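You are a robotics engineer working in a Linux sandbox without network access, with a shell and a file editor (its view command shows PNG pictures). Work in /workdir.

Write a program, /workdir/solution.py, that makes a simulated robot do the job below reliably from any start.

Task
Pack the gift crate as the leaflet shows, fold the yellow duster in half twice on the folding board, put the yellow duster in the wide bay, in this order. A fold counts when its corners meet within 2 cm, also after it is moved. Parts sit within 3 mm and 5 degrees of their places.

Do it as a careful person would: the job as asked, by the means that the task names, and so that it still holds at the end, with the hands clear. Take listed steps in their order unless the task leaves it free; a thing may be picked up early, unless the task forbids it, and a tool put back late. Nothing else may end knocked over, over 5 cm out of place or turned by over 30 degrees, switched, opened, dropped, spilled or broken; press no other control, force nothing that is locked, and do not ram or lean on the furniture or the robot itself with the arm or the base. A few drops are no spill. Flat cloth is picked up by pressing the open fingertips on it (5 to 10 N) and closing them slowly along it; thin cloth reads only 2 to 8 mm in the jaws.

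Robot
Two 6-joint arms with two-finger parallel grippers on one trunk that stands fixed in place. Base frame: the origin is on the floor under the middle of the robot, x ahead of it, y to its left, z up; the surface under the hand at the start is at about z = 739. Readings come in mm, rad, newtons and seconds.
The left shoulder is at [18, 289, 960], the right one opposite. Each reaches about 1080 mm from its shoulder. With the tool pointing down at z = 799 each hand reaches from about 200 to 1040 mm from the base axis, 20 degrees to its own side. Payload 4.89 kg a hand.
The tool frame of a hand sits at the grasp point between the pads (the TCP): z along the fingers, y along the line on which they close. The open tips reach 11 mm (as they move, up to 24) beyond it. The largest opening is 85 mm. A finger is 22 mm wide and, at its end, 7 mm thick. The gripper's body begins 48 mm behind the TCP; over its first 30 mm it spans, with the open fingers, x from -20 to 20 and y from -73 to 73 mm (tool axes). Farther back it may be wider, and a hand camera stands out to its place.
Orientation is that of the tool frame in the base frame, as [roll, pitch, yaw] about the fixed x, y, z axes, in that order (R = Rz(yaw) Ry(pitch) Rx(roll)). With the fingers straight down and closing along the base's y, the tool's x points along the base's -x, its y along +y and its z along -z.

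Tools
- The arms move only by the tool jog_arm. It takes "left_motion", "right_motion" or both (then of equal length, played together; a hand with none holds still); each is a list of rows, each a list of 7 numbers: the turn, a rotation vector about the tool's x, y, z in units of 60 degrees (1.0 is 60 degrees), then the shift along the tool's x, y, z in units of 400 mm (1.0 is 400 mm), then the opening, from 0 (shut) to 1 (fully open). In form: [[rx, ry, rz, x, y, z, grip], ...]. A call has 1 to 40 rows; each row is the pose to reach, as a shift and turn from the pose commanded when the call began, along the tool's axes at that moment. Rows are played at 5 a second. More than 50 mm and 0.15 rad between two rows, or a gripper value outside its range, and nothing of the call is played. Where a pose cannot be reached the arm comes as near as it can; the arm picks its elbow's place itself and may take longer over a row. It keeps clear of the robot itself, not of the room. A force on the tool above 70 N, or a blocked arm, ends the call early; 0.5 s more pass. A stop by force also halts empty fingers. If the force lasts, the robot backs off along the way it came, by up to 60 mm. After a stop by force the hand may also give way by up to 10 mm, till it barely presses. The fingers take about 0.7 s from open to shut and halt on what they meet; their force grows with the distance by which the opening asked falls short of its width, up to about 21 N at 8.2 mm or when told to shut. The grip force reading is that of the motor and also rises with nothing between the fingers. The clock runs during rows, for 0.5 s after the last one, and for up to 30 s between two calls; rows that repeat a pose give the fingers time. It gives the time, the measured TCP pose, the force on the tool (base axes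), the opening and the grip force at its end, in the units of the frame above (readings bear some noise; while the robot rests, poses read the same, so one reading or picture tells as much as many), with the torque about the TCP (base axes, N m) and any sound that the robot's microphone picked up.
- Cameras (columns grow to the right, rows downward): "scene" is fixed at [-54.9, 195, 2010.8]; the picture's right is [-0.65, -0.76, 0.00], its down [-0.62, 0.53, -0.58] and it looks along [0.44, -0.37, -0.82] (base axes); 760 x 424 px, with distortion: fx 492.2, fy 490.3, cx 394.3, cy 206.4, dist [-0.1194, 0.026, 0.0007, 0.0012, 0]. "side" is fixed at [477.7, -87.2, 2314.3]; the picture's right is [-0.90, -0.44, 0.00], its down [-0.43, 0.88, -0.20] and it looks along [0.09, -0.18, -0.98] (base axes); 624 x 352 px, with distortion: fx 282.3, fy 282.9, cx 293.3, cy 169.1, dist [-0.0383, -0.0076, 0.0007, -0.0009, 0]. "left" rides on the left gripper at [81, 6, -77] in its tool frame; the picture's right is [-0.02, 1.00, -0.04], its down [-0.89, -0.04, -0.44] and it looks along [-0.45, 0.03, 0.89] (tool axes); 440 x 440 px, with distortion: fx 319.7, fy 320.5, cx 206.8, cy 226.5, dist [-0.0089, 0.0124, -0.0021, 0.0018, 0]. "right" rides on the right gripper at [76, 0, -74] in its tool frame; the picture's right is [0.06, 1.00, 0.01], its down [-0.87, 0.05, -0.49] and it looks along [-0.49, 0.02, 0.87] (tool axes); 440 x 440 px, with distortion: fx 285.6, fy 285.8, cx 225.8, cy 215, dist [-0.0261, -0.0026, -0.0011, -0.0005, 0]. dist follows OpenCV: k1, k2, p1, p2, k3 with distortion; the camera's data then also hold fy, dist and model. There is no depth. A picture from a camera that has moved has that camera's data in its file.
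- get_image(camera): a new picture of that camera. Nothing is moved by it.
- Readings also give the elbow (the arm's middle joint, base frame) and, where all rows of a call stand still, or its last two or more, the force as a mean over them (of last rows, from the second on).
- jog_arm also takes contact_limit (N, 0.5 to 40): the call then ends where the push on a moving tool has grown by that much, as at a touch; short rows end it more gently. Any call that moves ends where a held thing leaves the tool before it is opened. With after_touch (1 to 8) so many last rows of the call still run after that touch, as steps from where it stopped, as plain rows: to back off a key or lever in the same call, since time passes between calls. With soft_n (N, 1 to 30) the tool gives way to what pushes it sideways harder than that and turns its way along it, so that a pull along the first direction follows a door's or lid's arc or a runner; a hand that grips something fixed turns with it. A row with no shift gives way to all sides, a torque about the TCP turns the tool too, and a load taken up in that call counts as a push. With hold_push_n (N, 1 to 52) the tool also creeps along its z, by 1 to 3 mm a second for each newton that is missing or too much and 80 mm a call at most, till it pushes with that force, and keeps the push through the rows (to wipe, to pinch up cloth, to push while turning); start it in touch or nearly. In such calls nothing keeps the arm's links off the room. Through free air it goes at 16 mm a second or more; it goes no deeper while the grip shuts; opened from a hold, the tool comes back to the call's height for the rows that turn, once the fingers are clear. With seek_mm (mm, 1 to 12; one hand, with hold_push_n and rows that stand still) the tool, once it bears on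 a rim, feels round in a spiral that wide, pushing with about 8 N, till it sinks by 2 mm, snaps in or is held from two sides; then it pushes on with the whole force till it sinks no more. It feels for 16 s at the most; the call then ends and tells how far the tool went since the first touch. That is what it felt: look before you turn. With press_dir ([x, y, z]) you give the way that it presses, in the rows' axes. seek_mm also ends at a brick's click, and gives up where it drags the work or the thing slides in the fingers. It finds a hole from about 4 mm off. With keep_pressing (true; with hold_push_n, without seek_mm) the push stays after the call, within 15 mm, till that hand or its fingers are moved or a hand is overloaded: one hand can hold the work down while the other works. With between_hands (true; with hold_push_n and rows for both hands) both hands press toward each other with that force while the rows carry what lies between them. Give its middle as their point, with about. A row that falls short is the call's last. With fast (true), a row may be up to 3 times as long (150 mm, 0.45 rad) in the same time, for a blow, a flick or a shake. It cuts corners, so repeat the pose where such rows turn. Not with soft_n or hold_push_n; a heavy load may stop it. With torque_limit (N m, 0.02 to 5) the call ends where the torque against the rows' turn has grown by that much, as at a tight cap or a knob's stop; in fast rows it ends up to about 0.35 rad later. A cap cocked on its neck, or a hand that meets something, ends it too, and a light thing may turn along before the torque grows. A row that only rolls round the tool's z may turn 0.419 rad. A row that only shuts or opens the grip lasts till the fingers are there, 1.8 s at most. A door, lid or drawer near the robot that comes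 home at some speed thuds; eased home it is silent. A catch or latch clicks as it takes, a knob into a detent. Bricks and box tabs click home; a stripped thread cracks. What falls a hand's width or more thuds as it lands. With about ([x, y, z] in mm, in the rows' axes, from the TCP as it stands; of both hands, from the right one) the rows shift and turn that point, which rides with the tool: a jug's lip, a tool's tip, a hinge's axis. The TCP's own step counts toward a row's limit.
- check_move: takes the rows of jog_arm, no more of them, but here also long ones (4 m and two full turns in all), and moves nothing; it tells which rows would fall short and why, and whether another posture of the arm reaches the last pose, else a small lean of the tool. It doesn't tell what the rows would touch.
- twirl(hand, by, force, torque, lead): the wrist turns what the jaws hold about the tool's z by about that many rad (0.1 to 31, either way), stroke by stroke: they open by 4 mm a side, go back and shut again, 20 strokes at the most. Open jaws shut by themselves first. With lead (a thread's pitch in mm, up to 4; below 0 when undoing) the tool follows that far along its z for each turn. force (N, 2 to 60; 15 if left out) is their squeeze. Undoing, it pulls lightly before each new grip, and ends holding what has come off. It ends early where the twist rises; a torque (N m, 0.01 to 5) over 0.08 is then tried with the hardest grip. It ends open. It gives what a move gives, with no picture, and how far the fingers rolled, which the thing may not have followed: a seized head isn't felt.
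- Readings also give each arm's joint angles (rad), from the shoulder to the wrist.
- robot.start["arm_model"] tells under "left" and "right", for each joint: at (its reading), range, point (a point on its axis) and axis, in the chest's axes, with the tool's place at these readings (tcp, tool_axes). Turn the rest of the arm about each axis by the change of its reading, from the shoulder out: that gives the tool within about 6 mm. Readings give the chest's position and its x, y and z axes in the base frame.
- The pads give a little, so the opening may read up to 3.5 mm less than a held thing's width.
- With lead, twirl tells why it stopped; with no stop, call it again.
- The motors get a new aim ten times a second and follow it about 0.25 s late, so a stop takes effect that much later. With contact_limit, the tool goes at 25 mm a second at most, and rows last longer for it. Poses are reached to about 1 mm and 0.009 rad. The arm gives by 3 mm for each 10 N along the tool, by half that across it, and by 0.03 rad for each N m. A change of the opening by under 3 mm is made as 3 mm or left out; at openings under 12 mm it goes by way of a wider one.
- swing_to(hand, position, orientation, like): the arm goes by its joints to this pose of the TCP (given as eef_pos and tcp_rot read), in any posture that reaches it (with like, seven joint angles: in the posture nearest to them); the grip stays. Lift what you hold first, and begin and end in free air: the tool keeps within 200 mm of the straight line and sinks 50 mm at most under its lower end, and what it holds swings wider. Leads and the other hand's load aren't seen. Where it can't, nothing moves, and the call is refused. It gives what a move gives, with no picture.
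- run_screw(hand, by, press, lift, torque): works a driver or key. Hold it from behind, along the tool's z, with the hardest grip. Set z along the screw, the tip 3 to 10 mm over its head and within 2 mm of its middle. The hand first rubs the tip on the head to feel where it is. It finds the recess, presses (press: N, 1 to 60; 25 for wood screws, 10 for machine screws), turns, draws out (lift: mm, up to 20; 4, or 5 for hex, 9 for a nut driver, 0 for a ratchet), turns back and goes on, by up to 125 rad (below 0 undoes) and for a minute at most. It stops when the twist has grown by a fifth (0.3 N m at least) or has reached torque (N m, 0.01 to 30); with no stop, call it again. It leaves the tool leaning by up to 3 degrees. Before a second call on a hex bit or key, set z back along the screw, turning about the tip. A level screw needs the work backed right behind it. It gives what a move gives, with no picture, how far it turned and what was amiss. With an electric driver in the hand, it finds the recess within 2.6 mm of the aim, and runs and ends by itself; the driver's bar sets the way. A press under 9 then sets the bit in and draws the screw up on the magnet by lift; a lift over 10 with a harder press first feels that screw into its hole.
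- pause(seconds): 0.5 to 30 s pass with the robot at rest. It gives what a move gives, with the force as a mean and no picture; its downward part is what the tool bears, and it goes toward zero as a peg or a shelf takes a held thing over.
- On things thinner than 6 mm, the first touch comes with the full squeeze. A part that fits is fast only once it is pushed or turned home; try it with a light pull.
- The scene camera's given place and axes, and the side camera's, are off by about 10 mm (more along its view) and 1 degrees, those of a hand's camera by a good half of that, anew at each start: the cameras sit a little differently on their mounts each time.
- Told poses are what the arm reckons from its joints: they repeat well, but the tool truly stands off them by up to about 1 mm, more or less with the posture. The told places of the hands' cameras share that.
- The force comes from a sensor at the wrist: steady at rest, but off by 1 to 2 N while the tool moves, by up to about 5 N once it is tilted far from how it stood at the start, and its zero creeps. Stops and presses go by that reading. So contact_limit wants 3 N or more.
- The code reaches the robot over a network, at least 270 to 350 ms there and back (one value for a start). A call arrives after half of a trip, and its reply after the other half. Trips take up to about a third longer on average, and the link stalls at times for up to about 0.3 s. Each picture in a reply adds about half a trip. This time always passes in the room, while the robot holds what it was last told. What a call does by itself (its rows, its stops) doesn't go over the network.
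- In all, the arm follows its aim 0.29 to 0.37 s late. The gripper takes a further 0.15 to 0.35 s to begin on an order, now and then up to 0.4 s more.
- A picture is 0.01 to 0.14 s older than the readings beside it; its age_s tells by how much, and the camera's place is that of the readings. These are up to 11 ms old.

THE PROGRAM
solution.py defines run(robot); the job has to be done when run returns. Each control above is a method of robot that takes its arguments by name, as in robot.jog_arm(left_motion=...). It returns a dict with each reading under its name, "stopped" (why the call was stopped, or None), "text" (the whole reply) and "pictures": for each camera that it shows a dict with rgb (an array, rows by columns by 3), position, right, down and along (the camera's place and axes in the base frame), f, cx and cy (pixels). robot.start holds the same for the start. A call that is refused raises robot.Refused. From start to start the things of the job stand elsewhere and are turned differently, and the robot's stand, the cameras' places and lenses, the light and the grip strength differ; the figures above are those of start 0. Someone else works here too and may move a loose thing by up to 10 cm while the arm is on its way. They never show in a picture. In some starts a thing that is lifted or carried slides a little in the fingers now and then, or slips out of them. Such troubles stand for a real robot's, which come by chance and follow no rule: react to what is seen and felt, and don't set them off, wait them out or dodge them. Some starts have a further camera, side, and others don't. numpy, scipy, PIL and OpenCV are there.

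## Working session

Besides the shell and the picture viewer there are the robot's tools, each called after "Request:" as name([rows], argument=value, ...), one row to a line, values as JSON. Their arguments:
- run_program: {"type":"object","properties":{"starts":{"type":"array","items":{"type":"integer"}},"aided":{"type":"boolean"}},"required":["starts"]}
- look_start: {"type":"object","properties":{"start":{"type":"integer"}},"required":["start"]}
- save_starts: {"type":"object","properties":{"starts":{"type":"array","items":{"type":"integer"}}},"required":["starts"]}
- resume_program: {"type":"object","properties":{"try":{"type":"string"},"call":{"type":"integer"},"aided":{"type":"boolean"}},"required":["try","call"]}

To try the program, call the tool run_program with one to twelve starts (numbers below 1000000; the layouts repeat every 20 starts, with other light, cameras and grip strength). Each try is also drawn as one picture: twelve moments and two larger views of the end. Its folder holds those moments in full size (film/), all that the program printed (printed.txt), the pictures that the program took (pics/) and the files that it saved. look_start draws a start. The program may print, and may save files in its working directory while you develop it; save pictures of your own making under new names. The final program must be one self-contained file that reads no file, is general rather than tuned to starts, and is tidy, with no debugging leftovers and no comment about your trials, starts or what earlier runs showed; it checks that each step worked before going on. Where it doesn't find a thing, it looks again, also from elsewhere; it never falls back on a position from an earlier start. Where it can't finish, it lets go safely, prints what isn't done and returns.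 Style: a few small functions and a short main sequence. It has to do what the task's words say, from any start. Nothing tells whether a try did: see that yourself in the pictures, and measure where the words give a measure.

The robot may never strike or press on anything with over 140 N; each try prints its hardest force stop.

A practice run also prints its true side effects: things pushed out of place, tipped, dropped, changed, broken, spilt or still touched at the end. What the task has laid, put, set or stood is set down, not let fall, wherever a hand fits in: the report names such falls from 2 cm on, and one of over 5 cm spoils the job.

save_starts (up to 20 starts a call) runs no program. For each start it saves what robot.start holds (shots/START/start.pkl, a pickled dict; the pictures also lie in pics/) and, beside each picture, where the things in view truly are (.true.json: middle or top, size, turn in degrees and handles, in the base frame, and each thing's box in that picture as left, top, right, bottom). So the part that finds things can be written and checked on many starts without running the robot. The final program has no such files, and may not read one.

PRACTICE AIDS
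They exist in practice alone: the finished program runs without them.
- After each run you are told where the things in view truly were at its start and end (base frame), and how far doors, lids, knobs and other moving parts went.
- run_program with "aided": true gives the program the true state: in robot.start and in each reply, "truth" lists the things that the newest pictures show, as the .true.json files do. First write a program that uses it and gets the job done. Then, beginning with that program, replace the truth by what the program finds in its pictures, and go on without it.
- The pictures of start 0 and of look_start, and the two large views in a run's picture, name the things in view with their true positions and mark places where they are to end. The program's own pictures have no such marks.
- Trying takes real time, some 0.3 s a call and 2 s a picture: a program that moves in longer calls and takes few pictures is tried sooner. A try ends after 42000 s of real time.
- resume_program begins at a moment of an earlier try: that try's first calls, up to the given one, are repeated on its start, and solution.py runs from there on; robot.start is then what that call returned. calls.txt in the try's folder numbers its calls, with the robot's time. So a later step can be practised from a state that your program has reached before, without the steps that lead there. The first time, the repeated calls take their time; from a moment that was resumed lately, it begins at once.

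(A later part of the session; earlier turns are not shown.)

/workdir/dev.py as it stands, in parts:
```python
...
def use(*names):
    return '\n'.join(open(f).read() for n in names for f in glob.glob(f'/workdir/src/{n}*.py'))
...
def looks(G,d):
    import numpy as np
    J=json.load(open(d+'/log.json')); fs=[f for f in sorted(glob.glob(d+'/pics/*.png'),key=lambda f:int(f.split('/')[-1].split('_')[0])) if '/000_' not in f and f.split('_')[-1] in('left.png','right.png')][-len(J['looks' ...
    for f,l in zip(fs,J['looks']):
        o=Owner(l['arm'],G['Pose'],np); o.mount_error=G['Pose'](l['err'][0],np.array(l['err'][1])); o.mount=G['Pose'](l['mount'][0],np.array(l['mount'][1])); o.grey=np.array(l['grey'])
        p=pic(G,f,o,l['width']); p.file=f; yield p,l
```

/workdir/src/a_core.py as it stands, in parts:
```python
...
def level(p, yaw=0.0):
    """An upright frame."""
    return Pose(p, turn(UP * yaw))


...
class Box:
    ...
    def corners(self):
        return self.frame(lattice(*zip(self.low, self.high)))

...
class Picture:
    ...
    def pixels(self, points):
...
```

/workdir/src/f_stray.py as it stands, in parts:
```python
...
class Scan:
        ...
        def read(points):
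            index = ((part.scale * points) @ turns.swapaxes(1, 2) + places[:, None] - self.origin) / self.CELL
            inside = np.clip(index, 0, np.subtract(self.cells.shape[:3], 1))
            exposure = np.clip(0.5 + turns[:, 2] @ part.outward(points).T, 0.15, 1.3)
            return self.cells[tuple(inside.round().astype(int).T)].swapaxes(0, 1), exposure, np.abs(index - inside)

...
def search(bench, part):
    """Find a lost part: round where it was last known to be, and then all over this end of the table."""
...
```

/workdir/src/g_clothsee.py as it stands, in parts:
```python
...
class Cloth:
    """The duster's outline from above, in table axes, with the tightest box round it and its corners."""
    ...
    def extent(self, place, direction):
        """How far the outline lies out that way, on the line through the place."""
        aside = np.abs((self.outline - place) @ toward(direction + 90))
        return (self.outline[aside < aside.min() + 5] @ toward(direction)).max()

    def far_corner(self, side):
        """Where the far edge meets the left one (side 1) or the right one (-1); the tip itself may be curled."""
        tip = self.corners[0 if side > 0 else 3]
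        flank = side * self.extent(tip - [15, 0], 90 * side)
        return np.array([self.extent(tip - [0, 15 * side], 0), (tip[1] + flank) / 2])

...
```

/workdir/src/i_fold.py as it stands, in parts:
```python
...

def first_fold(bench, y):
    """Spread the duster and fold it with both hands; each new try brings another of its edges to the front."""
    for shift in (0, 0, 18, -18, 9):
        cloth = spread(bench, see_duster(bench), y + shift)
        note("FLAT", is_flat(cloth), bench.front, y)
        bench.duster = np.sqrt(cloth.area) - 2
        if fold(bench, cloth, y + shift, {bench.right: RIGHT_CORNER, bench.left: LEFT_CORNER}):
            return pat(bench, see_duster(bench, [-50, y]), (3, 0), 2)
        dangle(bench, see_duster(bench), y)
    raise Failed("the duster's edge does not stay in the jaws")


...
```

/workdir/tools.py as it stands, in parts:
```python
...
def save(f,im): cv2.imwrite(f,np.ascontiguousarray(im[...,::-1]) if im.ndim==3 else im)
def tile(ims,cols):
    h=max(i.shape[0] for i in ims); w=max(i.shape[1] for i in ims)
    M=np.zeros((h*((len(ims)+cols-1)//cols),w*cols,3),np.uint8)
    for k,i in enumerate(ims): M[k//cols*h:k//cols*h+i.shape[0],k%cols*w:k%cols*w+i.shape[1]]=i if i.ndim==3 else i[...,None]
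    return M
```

```bash
cd /workdir && cat src/e_bench.py && cat debug.py && cat t_c.py && cat t_by.py && cat t_hue.py
```

```text
# ---------------------------------------------------------------- getting about

CRATE_AREA, RACK_AREA = [30, -285, 25], [104, -509, 35]  # where to look, in table axes
GOODS_AREA, LEAFLET_AREA = [-90, -530, 35], [300, -440, 95]


class Bench:
    """The two arms, and what is known about the table and the things on it."""

    def __init__(self, robot):
        self.robot = robot
        self.arms = self.left, self.right = Arm(robot, "left"), Arm(robot, "right")
        self.table = self.front = self.crate = self.duster = None
        self.parts, self.packed, self.rack = kit(), [], Rack()

    def other(self, arm):
        return self.right if arm is self.left else self.left

    def others(self, part):
        return [thing for thing in (self.crate, *self.parts) if thing is not part and thing.pose]

    def ahead(self, arm, point):
        """The direction from the arm's shoulder to a point, in degrees from the table's x."""
        return (bearing(point - arm.base) - self.table.yaw) / DEG

    def furniture(self):
        """The shelf beside the table, the wall behind it and the room that the leaflet may take."""
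        return [Box(self.table, [65, -1500, -700], [600, -688, 1200]),
                Box(self.table, [490, -1500, -700], [900, 1500, 1200]),
                Box(self.table @ Pose([215, -285, 0], turn([0, 0.62, 0])), [0, -260, 0], [200, 260, 345])]

    def room(self, arm, pose, leeway=15):
        """How far the arm stays from the furniture; the hand has some leeway."""
        spheres, hand = arm.spheres(pose), pose(hand_points(60))
        return min(min(box.distance(spheres).min() - 45, box.distance(hand).min() + leeway) for box in self.furniture())

    def arm_height(self, arm, pose):
        """How high the arm stays over the table, from the elbow to the wrist."""
        return arm.posture(pose)[0][:-1, 2].min() - 55 - self.table.p[2]

    def aloft(self, pose, height):
        """The pose, raised if need be till all of the hand is this high over the table."""
        return pose + UP * max(0, self.table.p[2] + height - pose(hand_points(0))[:, 2].min())

    def route(self, arm, start, goal, height):
        """Stops on a way over the things on the table that keeps off the furniture, or None."""
        up, over = (within_reach(arm, self.aloft(pose, height)) for pose in (start, goal))
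        front = self.table([-130, -330, height + 70])
        round_shoulder = [tool(arm.base + [200, 440, 100], 70 * DEG)] * int(min(start.p[0], goal.p[0]) < arm.base[0])
        for detour in ([], [Pose(front, up.R)], [Pose(front, over.R)], [Pose(front, up.R), Pose(front, over.R)]):
            stops = [start, up, *round_shoulder, *detour, over, goal]
            poses = [pose for a, b in zip(stops, stops[1:]) for pose in arm.line(a, b, arm.steps(a, b, BRISK))]
            least = min(20, self.room(arm, start) - 2)
            if all(arm.reaches(pose, slack=1) and self.room(arm, pose) > least for pose in poses):
                return poses
        return None

    def travel(self, arm, goal, opening=None, height=115, step=BRISK):
        """Go to a pose in free air; the other arm makes way. Returns why the arm stopped early, or None."""
        poses = self.route(arm, arm.pose, goal, height)
        if poses is None:
            raise Failed(f"the {arm.name} arm has no free way")
        if self.crowded(arm, poses):
            self.park(self.other(arm))
        return arm.move(*poses, opening=opening, step=step + 0.01 * (step > SLOW))

    def crowded(self, arm, poses):
        other = self.other(arm)
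        theirs = np.vstack([other.spheres(other.pose), other.pose.p])
        ours = np.vstack([np.vstack([arm.spheres(pose), pose.p]) for pose in poses])
        return np.linalg.norm(ours[:, None] - theirs, axis=-1).min() < 200 and not self.parked(other)

    def parked(self, arm):
        return np.linalg.norm(arm.pose.p - arm.rest.p) < 20

    def park(self, arm):
        if not self.parked(arm):
            arm.move(*(self.route(arm, arm.pose, arm.rest, 130) or [self.aloft(arm.pose, 130)]), step=BRISK + 0.01)

    def view(self, arm, target, distance, yaw, slant, height=105):
        """A picture of a place given in table axes, from near the direction asked for, or None."""
        for more in (0, 8, 16, 24):
            pose = arm.viewpoint(self.table(target), distance, self.table.yaw + yaw * DEG, (slant + more) * DEG)
            pose = self.aloft(pose, height)
            if arm.reaches(pose) and self.room(arm, pose) > 35 and self.route(arm, arm.pose, pose, height):
                self.travel(arm, pose, None, height)
                return arm.look()
        return None

    def views(self, arm, target, directions):
        pictures = [self.view(arm, target, *direction) for direction in directions]
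        return [picture for picture in pictures if picture]


def find_table(bench):
    """Place the table by its folding board, seen from above; look further round if it isn't under the left hand."""
    arm, rough_z = bench.left, 740
    pictures = [arm.picture]
    places = [[550, 300, rough_z], [550, 500, rough_z], [650, 150, rough_z], [450, 350, rough_z]]
    for place in places:
        table, clearness = spot_board(pictures, rough_z)
        poses = [arm.viewpoint(table.p if clearness > 0.3 else place, 420, 0, slant * DEG) for slant in (0, 10, 20, 30)]
        pose = next(filter(arm.reaches, poses), poses[-1])
        if bench.crowded(arm, [pose]):
            bench.right.move(bench.right.pose + [350 - bench.right.pose.p[0], 0, 0])
        arm.move(pose, step=BRISK)
        pictures.append(arm.look())
        table, clearness = spot_board(pictures[-1:], rough_z)
        if clearness > 0.55:
            bench.table = fit_board(pictures, table)
            return pictures
    raise Failed("the folding board is not to be seen")


def circle_crate(bench, arm):
    """Pictures of the crate's part of the table from all round."""
    ahead = bench.ahead(arm, bench.table(CRATE_AREA))
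    return bench.views(arm, CRATE_AREA, [(330, ahead - 100, 10), (300, ahead - 60, 38), (400, ahead - 20, 5),
                                         (330, ahead + 20, 40), (280, ahead + 60, 30), (330, ahead + 100, 10),
                                         (380, 0, 0)])

# ---- development hooks
import json as _json, sys as _sys
np.set_printoptions(precision=2,suppress=True,linewidth=200)
LOG={'looks':[],'notes':[]}; STATE={}
def note(*a):
    b=STATE.get('bench'); t=max(x.reply['t'] for x in b.arms) if b else 0
    open('notes.txt','a').write(f'{t:.0f} '+' '.join(str(x) for x in a).replace('array','').replace('np.float64','')+'\n')
def _look(self):
    r=self.robot.get_image(camera=self.name); f=_sys._getframe(1); names=[]
    while f and len(names)<6: names.append(f.f_code.co_name); f=f.f_back
    b=STATE.get('bench')
    LOG['looks'].append({'arm':self.name,'width':self.width,'by':names,'tag':STATE.get('tag'),'truth':r.get('truth'),'t':self.reply['t'],
        'err':[self.mount_error.p.tolist(),self.mount_error.R.tolist()],'grey':list(map(float,self.grey)),'mount':[self.mount.p.tolist(),self.mount.R.tolist()],
        'table':[*b.table.p,b.table.yaw] if b and b.table else None})
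    _json.dump(LOG,open('log.json','w'))
    self.picture=Picture(r['pictures'][self.name],self); return self.picture
Arm.look=_look
_init=Bench.__init__
def _i(self,robot): _init(self,robot); STATE['bench']=self
Bench.__init__=_i
_play=play
def play(paths,opening=None,**o):
    s=_play(paths,opening,**o)
    for a,p in paths.items():
        e=a.pose.p-p[-1].p
        if (s and 'changed by' not in s) or (not s and np.linalg.norm(e)>7 and 'hold_push_n' not in o): note('!!',a.name,s,e,_sys._getframe(2).f_code.co_name,_sys._getframe(3).f_code.co_name)
    t=next(iter(paths)).reply['text']
    for l in t.split('\n'):
        if 'sound' in l or 'heard' in l or 'out of reach' in l: note('>>',l.replace('out of reach, approached as far as the arm can','OOR')[:200])
    return s
def true(name):
    for l in LOG['looks'][::-1]:
        T=[t for t in l['truth'] or [] if name in t['name']]
        if T: return T
def quick(robot):
    import pickle
    d=robot.get_image(camera='left')['pictures']['left']; q=pickle.load(open('/workdir/cal/quick.pkl','rb'))[round(d['f'],1),round(d['cx'],1)]
    class Rb:
        start=pickle.load(open(f'/workdir/shots/{q["s"]}/start.pkl','rb'))
        def __getattr__(s,n): return getattr(robot,n)
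    b=Bench(Rb()); r=robot.pause(seconds=.5); b.table=level(q['table'][:3],q['table'][3]); STATE['s']=q['s']; STATE['T']=q['T']
    for a in b.arms: a.read(r); a.opening=min(a.width,85); a.mount_error=Pose(*q['err'][a.name]); a.grey=q['grey'][a.name]
    c=[t for t in q['T'] if 'crate' in t['name']][0]; s=c['size'][0]/176; F=level([*c['centre'][:2],b.table.p[2]],(c['yaw']+90)*DEG)
    class C:
        bulk=lambda _:Box(F,[-158*s,-95*s,0],[158*s,95*s,50*s]); bay=lambda _:F@Pose([-56*s,0,5.5*s])
    b.crate=C(); return b
def keep(b):
    import pickle
    p=b.left.picture
    pickle.dump({'key':(round(p.focal[0],1),round(p.centre[0],1)),'start':{k:(v if k!='pictures' else {n:v[n] for n in('left','right')}) for k,v in b.robot.start.items()},'table':[*b.table.p,b.table.yaw],
      'arms':{a.name:(a.mount_error.p,a.mount_error.R,a.grey) for a in b.arms},'crate':(b.crate.pose.p,b.crate.pose.R,b.crate.scale)},open('state.pkl','wb'))
def again(robot):
    import pickle,glob
    d=robot.get_image(camera='left')['pictures']['left']
    q=next(q for q in (pickle.load(open(f,'rb')) for f in sorted(glob.glob('/workdir/runs/*/state.pkl'))[::-1]) if q['key']==(round(d['f'],1),round(d['cx'],1)))
    class Rb:
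        start=q['start']
        def __getattr__(s,n): return getattr(robot,n)
    b=Bench(Rb()); r=robot.pause(seconds=.5); b.table=level(q['table'][:3],q['table'][3])
    for a in b.arms: a.read(r); a.opening=min(a.width,85)*(a.width>6); a.mount_error=Pose(*q['arms'][a.name][:2]); a.grey=q['arms'][a.name][2]
    b.crate=Crate(); b.crate.pose=Pose(*q['crate'][:2]); b.crate.scale=q['crate'][2]
    for p in b.parts: p.scale=b.crate.scale; p.pose=seat_of(b,p); b.packed.append(p)
    return b
def corners():
    b=STATE['bench']; T=[t for t in max((a.reply for a in b.arms),key=lambda r:r['t']).get('truth') or [] if 'duster' in t['name']] or true('duster')
    return b.table.local(T[0]['own_corners'])
def snap(*arms):
    for a in arms: a.look()
    note('snap',corners().round().astype(int).tolist(),[a.width for a in arms])
def watch():
    b=STATE['bench']
    for a in STATE.get('eye',()): a.look()
def eye(b,target=(-60,-100,30),dist=480,yaw=55,slant=60):
    R=b.right; p=R.viewpoint(b.table(target),dist,b.table.yaw+yaw*DEG,slant*DEG); p=b.aloft(p,110)
    R.move(*b.route(R,R.pose,p,130),opening=85,step=BRISK+.01); STATE['eye']=1
def gaps():
    c=corners(); return [int(np.linalg.norm(c[i]-c[j])) for i,j in((0,1),(2,3),(1,2),(3,0),(0,2),(1,3))],c.round().astype(int).tolist()
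def legs(t,arms):
    b=STATE['bench']; c=corners(); out=[]
    for a in arms:
        p=b.table.local(a.pose([0,0,24])); d=np.linalg.norm(c-p,axis=1); i=sorted(np.argsort(d)[:4//len(arms)]); out+=[a.name[0],{int(k):int(round(d[k])) for k in i},a.width,'F',int(a.force[2])]
    note(t,*out,*([c.round().astype(int).tolist()] if 'hang' in t else []))
_see=see_duster
def see_duster(b,*a):
    c=_see(b,*a); note('  see',true('duster')[0]['lies_open'],c.size.round(),round(c.bulge,3),round(c.yaw),c.sides.round().astype(int)); return c
def _truth():
    b=STATE['bench']; r=max((a.reply for a in b.arms),key=lambda r:r['t']); l=LOG['looks'][-1]
    return (l['truth'] if l['t']>=r['t'] else r.get('truth')) or []
def _near(part,p):
    T=[t for t in _truth() if {'long divider':'long pale','short divider':'short dark'}.get(part.name,part.name) in t['name']]
    return min(T,key=lambda t:np.linalg.norm(t['centre']-p)) if T else None
def _off(part,F):
    h=(part.RIM if isinstance(part,Crate) else part.height)*part.scale/2; t=_near(part,F([0,0,h]))
    if not t: return 'unseen'
    return '(%.1f %.1f %.1f y%.0f t%d)'%(*(F.local(t['centre'])-[0,0,h]),wrap(t['yaw']-F.yaw/DEG,90)*(not isinstance(part,Round)),t['tilt'])
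def err(part): return _off(part,part.pose)
def inhand(part,arm,grip): return _off(part,arm.pose@grip.inverse())
def seat_err(part):
    b=STATE['bench']; t=_near(b.crate,b.crate.pose.p)
    return _off(part,seat_of(b,part)+np.r_[t['centre'][:2]-b.crate.pose.p[:2],0]) if t else 'no crate'
def guarded(f):
    def run(robot):
        try: f(robot)
        except Exception:
            import traceback; note("CRASH",[(f.name,f.lineno) for f in traceback.extract_tb(_sys.exc_info()[2])][1:],repr(_sys.exc_info()[1]))
    return run
def _cf(self,poses):
    rows=self.rows(poses,[self.opening]*len(poses)); t=self.robot.check_move(**{self.name+"_motion":rows[-40:]})["text"]; STATE['cm']=t[:260].replace('\n',' '); return "fall short" not in t
Arm.can_follow=_cf
# python3 t_c.py RUN...  : largest corner gap through the carry
import sys,glob,re,ast
for r in sys.argv[1:]:
    for d in sorted(glob.glob(f'runs/{r}_start*'),key=lambda s:int(s.split('start')[1])):
        try: t=open(d+'/notes.txt').read()
        except: continue
        if ' c ' not in t: continue
        t=t[t.rfind('FOLD2')-5:] if 'FOLD2' in t else t
        out=[]
        for l in t.split('\n'):
            m=re.search(r'(FOLD2|took|c|END|offer)\S* ([\d.]+ )?(\[\d[^\]]*\])',l)
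            if m: out.append(('' if m[1]=='c' else m[1][0]+':')+str(max(ast.literal_eval(m[3]))))
            m=re.search(r'hold (.*)',l)
            if m: out.append('('+m[1]+')')
        print(d[5:].replace('_start','_'),' '.join(out))
# python3 t_by.py SCALE COLS run:func:i,j ...
from dev import *
exec(use('a_','b_','c_'))
ims=[]
for a in sys.argv[3:]:
    pat,fn,idx=a.split(':')
    for d in sorted(glob.glob('runs/'+pat)):
        L=[(p,l) for p,l in looks(globals(),d) if not fn or fn in l['by']]
        for i in idx.split(','):
            p,l=min(L,key=lambda v:abs(v[1]['t']-float(i[1:]))) if i[0]=='t' else L[int(i)]
            im=p.rgb.copy(); cv2.putText(im,f'{d.split("start")[1]} t{l["t"]:.0f} {l["arm"][0]}',(2,22),0,.8,(0,255,255),2); ims.append(im)
sc=float(sys.argv[1]); save('v/a.png',cv2.resize(tile(ims,int(sys.argv[2])),None,fx=sc,fy=sc,interpolation=cv2.INTER_AREA))
from dev import *
exec(use('a_','b_','c_'))
seen=set()
for d in sorted(glob.glob('runs/07[26]_start*')):
    L=[(p,l) for p,l in looks(globals(),d) if 'see_duster' in l['by']]
    p,l=L[0]; T=level(l['table'][:3],l['table'][3]); t=[t for t in l['truth'] if 'duster' in t['name']][0]
    def col(xs,ys,z=5):
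        tone,clear=p.sample(T(sheet(xs,ys,z))); return np.median(chroma(tone-p.owner.grey)[clear],0).round(2)
    c=T.local(t['centre'])
    print(d[5:],'duster',col(c[0]+np.arange(-30,30),c[1]+np.arange(-30,30),15),'board',col(np.arange(-150,-130),np.arange(-100,100)),'table',col(np.arange(-100,100),np.arange(180,220)),'floor',col(np.arange(-260,-230),np.arange(-100,200)))
```

```bash
cd /workdir && python3 t_hue.py && cat > t_y.py <<'E'
from dev import *
exec(use('a_','b_','c_','g_'))
ims=[]
for d in sorted(glob.glob('runs/076_start*')):
    L=[(p,l) for p,l in looks(globals(),d) if 'see_duster' in l['by']]
    p,l=L[0]; T=level(l['table'][:3],l['table'][3])
    c=Cloth(p,T); im=p.rgb.copy()
    px=p.pixels(T(np.c_[c.outline,np.full(len(c.outline),8)])).round().astype(np.int32)
    cv2.polylines(im,[px],True,(255,0,255),1); cv2.putText(im,d[-3:],(2,22),0,.8,(0,255,255),2); ims.append(im)
save('v/a.png',cv2.resize(tile(ims,4),None,fx=.6,fy=.6,interpolation=cv2.INTER_AREA))
E
python3 t_y.py
```

```text
072_start34 duster [ 0.24 -0.62] board [-0.27 -0.09] table [-0.06  0.07] floor [-0.01  0.09]
072_start35 duster [ 0.14 -0.83] board [-0.29 -0.07] table [-0.04  0.06] floor [-0.04  0.1 ]
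072_start36 duster [ 0.25 -0.45] board [-0.17 -0.09] table [-0.02  0.04] floor [-0.    0.07]
072_start39 duster [ 0.19 -0.56] board [-0.21 -0.04] table [-0.02  0.06] floor [-0.01  0.1 ]
072_start41 duster [ 0.07 -0.73] board [-0.29 -0.14] table [-0.06  0.03] floor [-0.04  0.01]
072_start44 duster [ 0.12 -0.83] board [-0.21 -0.09] table [-0.01  0.05] floor [-0.    0.07]
072_start45 duster [ 0.16 -1.15] board [-0.27 -0.13] table [-0.01  0.03] floor [-0.01  0.05]
072_start49 duster [ 0.17 -1.  ] board [-0.28 -0.16] table [-0.02  0.03] floor [-0.01  0.07]
072_start50 duster [ 0.12 -0.62] board [-0.21 -0.08] table [-0.03  0.05] floor [-0.01  0.05]
072_start62 duster [ 0.21 -0.69] board [-0.22 -0.12] table [-0.02  0.04] floor [0.02 0.03]
072_start73 duster [ 0.21 -0.63] board [-0.19 -0.06] table [-0.02  0.04] floor [0.01 0.1 ]
072_start83 duster [ 0.27 -0.69] board [-0.24 -0.13] table [-0.01  0.02] floor [ 0.01 -0.  ]
076_start120 duster [ 0.16 -1.3 ] board [-0.2  -0.07] table [-0.01  0.05] floor [0.03 0.03]
076_start122 duster [ 0.14 -0.59] board [-0.2  -0.14] table [-0.02  0.03] floor [-0.    0.05]
076_start123 duster [ 0.14 -1.02] board [-0.22 -0.1 ] table [-0.01  0.01] floor [-0.    0.04]
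076_start124 duster [ 0.15 -1.17] board [-0.25 -0.13] table [-0.05  0.05] floor [-0.03  0.06]
076_start125 duster [ 0.2  -0.55] board [-0.22 -0.02] table [-0.03  0.05] floor [0.02 0.13]
076_start128 duster [ 0.03 -0.74] board [-0.27  0.01] table [-0.09  0.13] floor [-0.07  0.16]
076_start129 duster [ 0.17 -0.88] board [-0.25 -0.06] table [-0.03  0.05] floor [0.02 0.05]
076_start130 duster [ 0.21 -0.54] board [-0.26 -0.08] table [-0.03  0.06] floor [0.01 0.04]
076_start131 duster [ 0.14 -0.78] board [-0.28  0.07] table [-0.06  0.18] floor [-0.04  0.17]
076_start132 duster [ 0.16 -1.11] board [-0.21 -0.16] table [-0.02  0.02] floor [0.01 0.  ]
076_start133 duster [ 0.15 -0.51] board [-0.22 -0.1 ] table [-0.01  0.02] floor [-0.02  0.03]
076_start138 duster [ 0.22 -0.55] board [-0.27 -0.04] table [-0.05  0.1 ] floor [-0.05  0.11]
```

View /workdir/v/a.png

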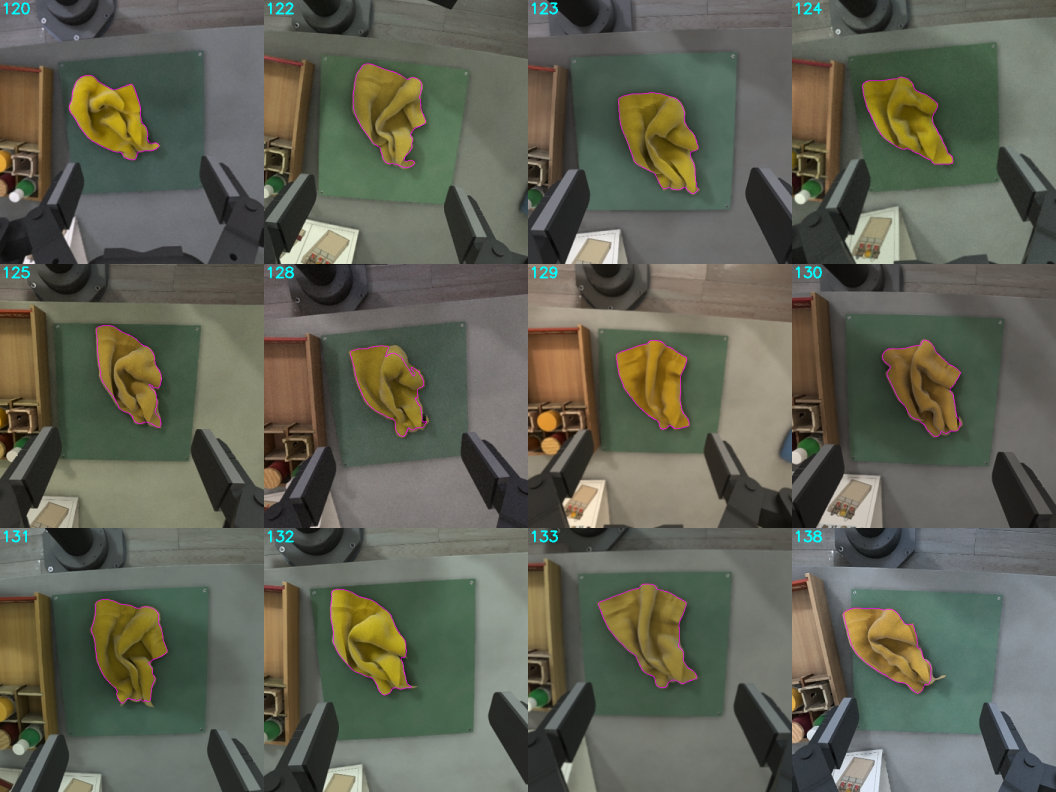

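```bash
cd /workdir && cat > t_ov.py <<'E'
from dev import *
import re
exec(use('a_','b_','c_','g_'))
for d in sorted(glob.glob('runs/07[26]_start*')):
    A=list(looks(globals(),d)); t=open(d+'/notes.txt').read()
    m=re.search(r'FLAT \S+ (\S+)',t)
    if not m: continue
    front=float(m[1]); out=[]
    for i,(p,l) in enumerate(A):
        if 'present' in l['by']:
            T=level(l['table'][:3],l['table'][3])
            try: c=Cloth(p,T)
            except Failed: continue
            two='first_fold' in l['by']
            v=[]
            for side,inset in (((-1,34),(1,34)) if two else ((1,54),)):
                x=max(front+10,c.corners[1 if side>0 else 2][0]+15); y=side*c.extent([x,0],90*side)-side*inset
                vis=c.extent([0,y],180)+front; v.append('%d/%d'%(vis,c.extent([0,y],180)+c.far_corner(side)[0]))
            out.append(('A' if two else 'B')+' '.join(v))
    print(d[5:].replace('_start','_'),' | '.join(out))
E
python3 t_ov.py
```

```text
072_34 B13/263 | B23/270
072_35 B7/234 | B7/237 | B24/266
072_36 B19/258 | B20/261
072_39 B13/267 | B15/261 | B23/270
072_41 B15/263 | B21/263
072_44 B-18/230 | B7/222 | B21/260 | B21/261 | B20/265
072_45 B16/270 | B16/269 | B19/264
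072_49 B15/263 | B21/269
072_50 B20/264 | B20/261
072_62 B12/255 | B18/264
072_73 B14/254 | B15/263 | B15/264
072_83 B14/260 | B18/264
076_120 B19/269 | B23/267
076_122 B9/257 | B7/253 | B15/268 | B13/264 | B18/263 | B16/265
076_123 B13/265 | B14/255 | B19/257
076_124 B16/268 | B18/265
076_125 B10/262 | B11/255 | B19/259
076_128 B17/259 | B1/190
076_129 B-17/234
076_130 B13/257 | B17/260 | B22/267
076_131 B19/265 | B18/259
076_132 B16/270 | B20/261 | B17/266 | B18/264
076_133 B12/264 | B17/261
076_138 B13/255 | B19/257
```

```bash
cd /workdir && for s in 35 44; do grep -A14 'FLAT' runs/072_start$s/notes.txt | grep -v load | cut -c1-170 | head -12; grep FOLD runs/072_start$s/notes.txt | cut -c1-60; done; python3 t_by.py .55 4 '072_start35:present:0,1' '072_start44:present:0,1' '076_start129:dangle:-1' '076_start129:present:0' '076_start122:present:0,1'
```

```text
849 FLAT True -204.5 50
863 !! left stopped in row 2 (left hand): the held thing left the tool; the commanded pose is now the measured one [-1.8  0.5 -2.5] insist slide
868   see 0.92 [265. 266.] 1.079 6 [226 252 256 250]
868 over [11. 33.] [257, 236, 253, 251, 346, 358] [[42, -58, 10], [-213, -86, -1], [-219, 166, -32], [14, 192, 1]]
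881 !! left stopped in row 2 (left hand): the held thing left the tool; the commanded pose is now the measured one [-0.7  0.7 -4.3] insist slide
886   see 0.94 [266. 266.] 1.073 3 [231 250 258 252]
886 over [12. 30.] [257, 239, 250, 254, 350, 357] [[40, -60, 10], [-216, -77, -3], [-219, 172, -29], [18, 193, 1]]
895 hold right -49 30 0 40 -6
905 took 1.6 [257, 239, 251, 254, 350, 357] [[40, -60, 10], [-216, -77, 10], [-219, 172, -29], [18, 193, 1]]
912 hold left 146 45 0 56 -15
923 took 1.6 [243, 255, 249, 254, 359, 349] [[40, -60, 10], [-202, -78, 25], [-236, 169, 23], [18, 193, 1]]
928 p 0.2 [1.6, 1.6] [210, 212, 247, 254, 327, 327] [[40, -60, 10], [-163, -73, 63], [-181, 173, 74], [18, 193, 1]]
973 FOLD1 [5, 4, 253, 255, 255, 253] [[49, -59, 6], [54, -57
1103 FOLD2 [5, 5, 11, 6, 8, 6] [[34, 72, 6], [31, 77, 7], [4
837 FLAT True -204.0 50
850 !! left stopped in row 3 (left hand): the held thing left the tool; the commanded pose is now the measured one [ 5.84 -1.27  0.2 ] insist slide
857   see 0.79 [231. 278.] 1.022 -3 [225 269 218 250]
857 over [20.  9.] [222, 220, 250, 248, 339, 328] [[28, -86, 6], [-194, -71, 1], [-183, 179, 1], [37, 162, 5]]
871 !! left stopped in row 2 (left hand): the held thing left the tool; the commanded pose is now the measured one [-0.8  0.7 -2.2] insist slide
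876   see 0.78 [222. 272.] 1.054 -4 [212 262 209 250]
876 over [58. 42.] [187, 188, 256, 247, 320, 308] [[-11, -84, 6], [-198, -69, 1], [-182, 187, 1], [5, 164, 5]]
885 hold right -38 15 15 40 0
896 took 1.6 [187, 186, 255, 247, 319, 307] [[-10, -84, 6], [-197, -69, 1], [-181, 187, 1], [5, 164, 5]]
904 hold left 158 45 15 56 -15
914 took 0.0 [187, 186, 255, 247, 318, 308] [[-10, -84, 6], [-197, -70, 1], [-180, 186, 1], [5, 164, 5]]
914 PUT BACK
1252 FOLD1 [11, 10, 261, 264, 272, 253] [[30, 193, 8], [30, 
1383 FOLD2 [19, 5, 23, 8, 10, 17] [[39, 80, 6], [21, 81, 14]
```

View /workdir/v/a.png

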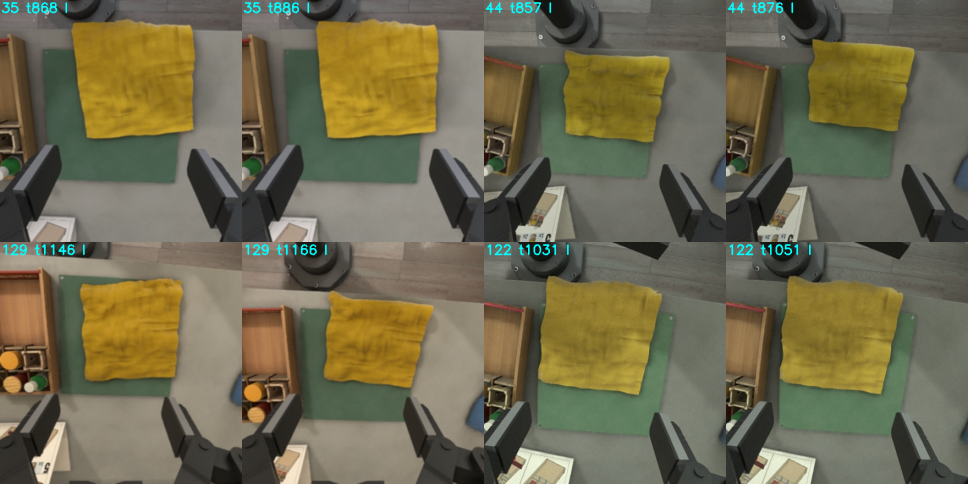

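```bash
cd /workdir && for d in runs/07[026]_start* runs/069_start*; do echo -n "${d#runs/} "; grep -E '^[0-9]+ over ' $d/notes.txt | sed -E 's/^[0-9]+ over (\[[^]]*\]).*/\1/' | tr -d '.' | tr '\n' ' '; echo; done 2>/dev/null | grep '\[' | sed 's/_start/_/'
```

```text
070_10 [22 26] [13 19] [19] 
070_16 [16 28] [14  9] [23 14] [20] 
070_17 [23 13] [21] 
070_18 [26 12] [21 11] [22] 
070_19 [14 24] [11 22] [19] 
070_2 [21 10] [25 24] [15 13] [21] 
070_25 [23 21] [17 28] [18 24] [21] 
070_29 [23 14] [20] 
070_32 [18 18] [21 23] [13 18] [17 22] [22 23] 
070_33 [26 15] [21  8] [27 15] [18] 
070_63 [28 13] [23 10] [21] 
070_8 [23 11] [22] 
072_34 [17 13] [16] 
072_35 [11 33] [12 30] [18] 
072_36 [19 19] [19] 
072_39 [27  9] [26 18] [17] 
072_41 [19 11] [17] 
072_44 [20  9] [58 42] [ 8 24] [17 23] [19] 
072_45 [21  8] [21  9] [16] 
072_49 [18 14] [15] 
072_50 [15 18] [22] 
072_62 [13 21] [18] 
072_73 [13 20] [24 18] [17] 
072_83 [12 18] [18] 
076_120 [18 15] [20] 
076_122 [26 15] [26 16] [23  9] [11 10] [16] [12] 
076_123 [22  8] [24 19] [23] 
076_124 [17 11] [17] 
076_125 [23  7] [23 17] [21] 
076_128 [-80 -72] [-26 -68] 
076_129 [21  7] 
076_130 [ 8 16] [19 17] [15] 
076_131 [12 15] [18] 
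076_132 [19  9] [23 22] [22 15] [19] 
076_133 [24 12] [20] 
076_138 [16 18] [22] 
069_10 [35 17] [30 13] [27 15] [22] 
069_16 [33 30] [31 30] [31 28] [31 28] [28 27] [31 29] [33 32] [27 24] [20] 
069_17 [31 29] [33 31] [36 27] [30 27] [30 28] [30 29] [32 29] [33 32] [35 36] [26 26] [34 22] [36 30] [36 35] [32 31] 
069_18 [34 28] [36 31] [35 28] [33 25] [34 29] [35 28] [35 29] [33 32] [36 30] [26 23] [35 30] [36 26] [30 30] 
069_19 [32 27] [36 32] [24 25] [21] 
069_2 [32 51] [28 43] [34 37] [41 24] [37 27] [33 35] [31 48] [37 45] [35 41] [25 13] [36 42] [26 35] [35 33] [33 30] [35 38] 
069_25 [28 29] [25 25] [31 20] [22] 
069_29 [28 27] [29 17] [29 30] [27 26] [24 24] [23] 
069_32 [21 27] [27 25] [28 24] [27 23] [26 27] [29 21] [31 24] [31 24] [27 28] 
069_33 [23 26] [20 22] [21] 
069_63 [31 25] [33 28] [30 24] [32 29] [33 29] [30 27] [32 28] [35 31] [35 30] [30 26] [32 29] [31 28] [28 38] [30 28] 
069_8 [25 19] [36  6] [38  6] [28 22] [18] 
```

```bash
cd /workdir && cat ex30.py && grep -h TRIAL runs/073_start*/notes.txt | grep -E 'shallow' | cut -c1-200 | head -20
```

```text
def flattest(h,out,ht,most=70):
    return max([s for s in range(h.slant,most+1,2) if h.room(h.pose([h.bench.front-out,h.place[1]],ht,s,72,0,h.skew),72)>max(14,min(h.room(p,72) for p in h.stops())-6)] or [h.slant])
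def variant(h,v):
    s=h.slant
    if v=='deep': return [(72,4.5,-20,s),(72,4,2,s),(72,-14,26,s)],[(w,-14,26,s) for w in (54,36,18,0)]
    if v=='deepflat':
        f=flattest(h,-14,26); return [(72,4.5,-20,s),(72,4,2,flattest(h,4,2)),(72,-14,26,f)],[(w,-14,26,f) for w in (54,36,18,0)]
    if v=='shallow':
        f=flattest(h,0,16); return [(72,4.5,-20,s),(72,4,2,flattest(h,4,2)),(72,0,16,f)],[(w,0,16,f) for w in (54,36,18,0)]
    if v in('fulc','fulcflat','fulchigh'):
        ex,ez=(-2,4) if v!='fulchigh' else (-10,18)
        f=s if v=='fulc' else flattest(h,ex+14,ez-14); c,n=np.cos(f*DEG),np.sin(f*DEG)
        return [(72,6,-20,s),(72,ex+22*c,ez-22*n,f)],[(w,ex+min(w,22)*c,ez-min(w,22)*n,f) for w in (54,36,22,13,0)]
VS=['deep','fulcflat','shallow','fulchigh','deepflat','fulc']
@guarded
def run(robot):
    b=Bench(robot); take_stock(b); keep(b); cloth=fold_duster(b); R=b.right
    k0=int(b.left.picture.focal[0]*1000)%6
    for k in range(9):
        v=VS[(k0+k)%6]; over=20 if v=='shallow' else 26 if 'deep' in v else 23
        cloth=offer(b,cloth,cloth.midline(180)[0],cloth.yaw,[b.front-over,-72],36); c0=corners()
        b.park(b.left)
        good,steep=(holds_at(b,R,cloth.middle[1]+2,PACKET_BITE,(0,15,25),sl) for sl in ((56,48,40),(36,)))
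        h=reach_out(b,good) or reach_out(b,steep)
        way,cl=variant(h,v); P=lambda w,o,z,s:h.pose([b.front-o,h.place[1]],z,s,w,0,h.skew)
        R.move(*h.scoop()[1:3],*[P(*q) for q in way],step=12); c1=corners(); STATE['tag']=v; R.look()
        for q in cl: insist({R:[P(*q)]},q[0],step=5)
        c2=corners(); R.look(); w=R.width; h.place[0]=b.front-cl[-1][1]
        insist({R:[h.pose(h.place,64,32)]},step=10); c3=corners()
        note('TRIAL',repr((v,h.lean,h.skew,h.slant,cl[-1][3],w,[c.round(1).tolist() for c in (c0,c1,c2,c3)])))
        insist({R:[h.pose(h.place+[20,0],16,32)]},step=10); insist({R:[R.pose]},18)
        insist({R:[h.pose(h.place+[-22,0],50,32,18)]},step=8); insist({R:[b.aloft(R.pose,80)]}); b.park(R)
        cloth=see_duster(b,[-80,-40])
        e=cloth.midline(0)[0]; cloth=slide(b,[(cloth.foothold(e-[22,0],0,70),0),([20,-50],0)],62,12)
        if max(gaps()[0])>55: break
535 TRIAL ('shallow', 0, 0, 48, 60, 3.1, [[[-97.3, -15.4, 7.5], [-103.5, -10.6, 8.5], [-94.1, -11.6, 10.5], [-101.2, -7.0, 10.5]], [[-97.6, -14.4, 7.5], [-103.5, -10.6, 8.5], [-94.1, -11.6, 10.5], [-1
724 TRIAL ('shallow', 25, 0, 40, 50, 10.1, [[[-97.5, -9.7, 1.5], [-102.5, -16.1, 2.5], [-99.6, -10.4, 9.5], [-113.7, -3.3, 6.5]], [[-97.5, -9.7, 1.5], [-102.5, -16.1, 2.5], [-99.6, -10.4, 9.5], [-113.
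696 TRIAL ('shallow', 25, 15, 48, 56, 2.6, [[[-96.1, -12.4, 11.9], [-102.4, -14.8, 10.9], [-102.3, -3.8, 13.9], [-100.9, -9.9, 6.9]], [[-96.0, -11.4, 11.9], [-102.4, -14.8, 11.9], [-101.3, -3.9, 13.9]
1107 TRIAL ('shallow', 0, 0, 48, 58, 2.5, [[[-89.3, -19.2, 10.1], [-88.9, -22.2, 10.1], [-130.5, 11.8, 5.1], [-87.8, -23.1, 6.1]], [[-89.3, -19.2, 10.1], [-88.9, -22.2, 11.1], [-130.5, 11.8, 5.1], [-8
698 TRIAL ('shallow', 25, 15, 40, 50, 2.7, [[[-102.8, -13.3, 6.3], [-95.7, -14.1, 6.3], [-97.9, -10.4, 7.3], [-105.4, -11.6, 5.3]], [[-102.5, -12.3, 5.3], [-95.7, -14.1, 6.3], [-98.6, -9.2, 7.3], [-10
744 TRIAL ('shallow', 15, 0, 40, 46, 2.4, [[[-93.5, -9.5, 4.9], [-100.0, -15.1, 6.9], [-97.6, -13.6, 12.9], [-114.9, -4.4, 8.9]], [[-93.5, -9.5, 4.9], [-100.0, -15.1, 6.9], [-97.6, -13.6, 12.9], [-114
```

```bash
cd /workdir && grep -lE '^[0-9]+ c 0\.' runs/0[67]*/notes.txt; grep -cE '^[0-9]+ c ' runs/0[67]*/notes.txt | grep -v ':0' | wc -l; grep -E '^[0-9]+ p (0.2|0.5|0.58|0.8|1) \[([0-9.]+, )?0\.' runs/0[67]*/notes.txt | cut -c1-80; grep -E '^[0-9]+ p (0.2|0.5|0.58|0.8|1) \[0\.' runs/0[67]*/notes.txt | cut -c1-80; grep -cE '^[0-9]+ p 0.2 ' runs/0[67]*/notes.txt | awk -F: '{s+=$2} END{print s}'
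```

```text
runs/061_start1/notes.txt
73
runs/061_start1/notes.txt:1079 p 0.2 [0.0, 0.0] [210, 259, 258, 239, 355, 326] [
runs/061_start1/notes.txt:1082 p 0.5 [0.0, 0.0] [210, 259, 258, 239, 355, 326] [
runs/061_start1/notes.txt:1085 p 0.8 [0.0, 0.0] [210, 259, 258, 239, 355, 326] [
runs/061_start1/notes.txt:1088 p 1 [0.0, 0.0] [210, 259, 258, 239, 355, 326] [[2
runs/061_start1/notes.txt:1220 p 0.2 [0.0] [234, 227, 260, 257, 348, 345] [[14, 
runs/061_start1/notes.txt:1222 p 0.5 [0.0] [234, 227, 260, 257, 348, 345] [[14, 
runs/061_start1/notes.txt:1225 p 0.8 [0.0] [234, 227, 260, 257, 348, 345] [[14, 
runs/061_start1/notes.txt:1228 p 1 [0.0] [233, 228, 259, 257, 349, 345] [[14, -1
runs/068_start16/notes.txt:317 p 0.58 [0.8, 1.7] [76, 154, 240, 261, 292, 238] [
runs/068_start16/notes.txt:320 p 0.8 [0.8, 1.7] [66, 89, 240, 261, 268, 249] [[2
runs/068_start16/notes.txt:322 p 1 [0.8, 1.7] [64, 55, 237, 261, 259, 251] [[21,
runs/071_start32/notes.txt:292 p 0.58 [0.0, 1.4] [245, 165, 245, 255, 287, 317] 
runs/071_start33/notes.txt:487 p 0.2 [0.7, 1.8] [204, 214, 248, 251, 331, 321] [
runs/061_start1/notes.txt:1079 p 0.2 [0.0, 0.0] [210, 259, 258, 239, 355, 326] [
runs/061_start1/notes.txt:1082 p 0.5 [0.0, 0.0] [210, 259, 258, 239, 355, 326] [
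runs/061_start1/notes.txt:1085 p 0.8 [0.0, 0.0] [210, 259, 258, 239, 355, 326] [
runs/061_start1/notes.txt:1088 p 1 [0.0, 0.0] [210, 259, 258, 239, 355, 326] [[2
runs/061_start1/notes.txt:1220 p 0.2 [0.0] [234, 227, 260, 257, 348, 345] [[14, 
runs/061_start1/notes.txt:1222 p 0.5 [0.0] [234, 227, 260, 257, 348, 345] [[14, 
runs/061_start1/notes.txt:1225 p 0.8 [0.0] [234, 227, 260, 257, 348, 345] [[14, 
runs/061_start1/notes.txt:1228 p 1 [0.0] [233, 228, 259, 257, 349, 345] [[14, -1
runs/068_start16/notes.txt:317 p 0.58 [0.8, 1.7] [76, 154, 240, 261, 292, 238] [
runs/068_start16/notes.txt:320 p 0.8 [0.8, 1.7] [66, 89, 240, 261, 268, 249] [[2
runs/068_start16/notes.txt:322 p 1 [0.8, 1.7] [64, 55, 237, 261, 259, 251] [[21,
runs/071_start32/notes.txt:292 p 0.58 [0.0, 1.4] [245, 165, 245, 255, 287, 317] 
runs/071_start33/notes.txt:487 p 0.2 [0.7, 1.8] [204, 214, 248, 251, 331, 321] [
193
```

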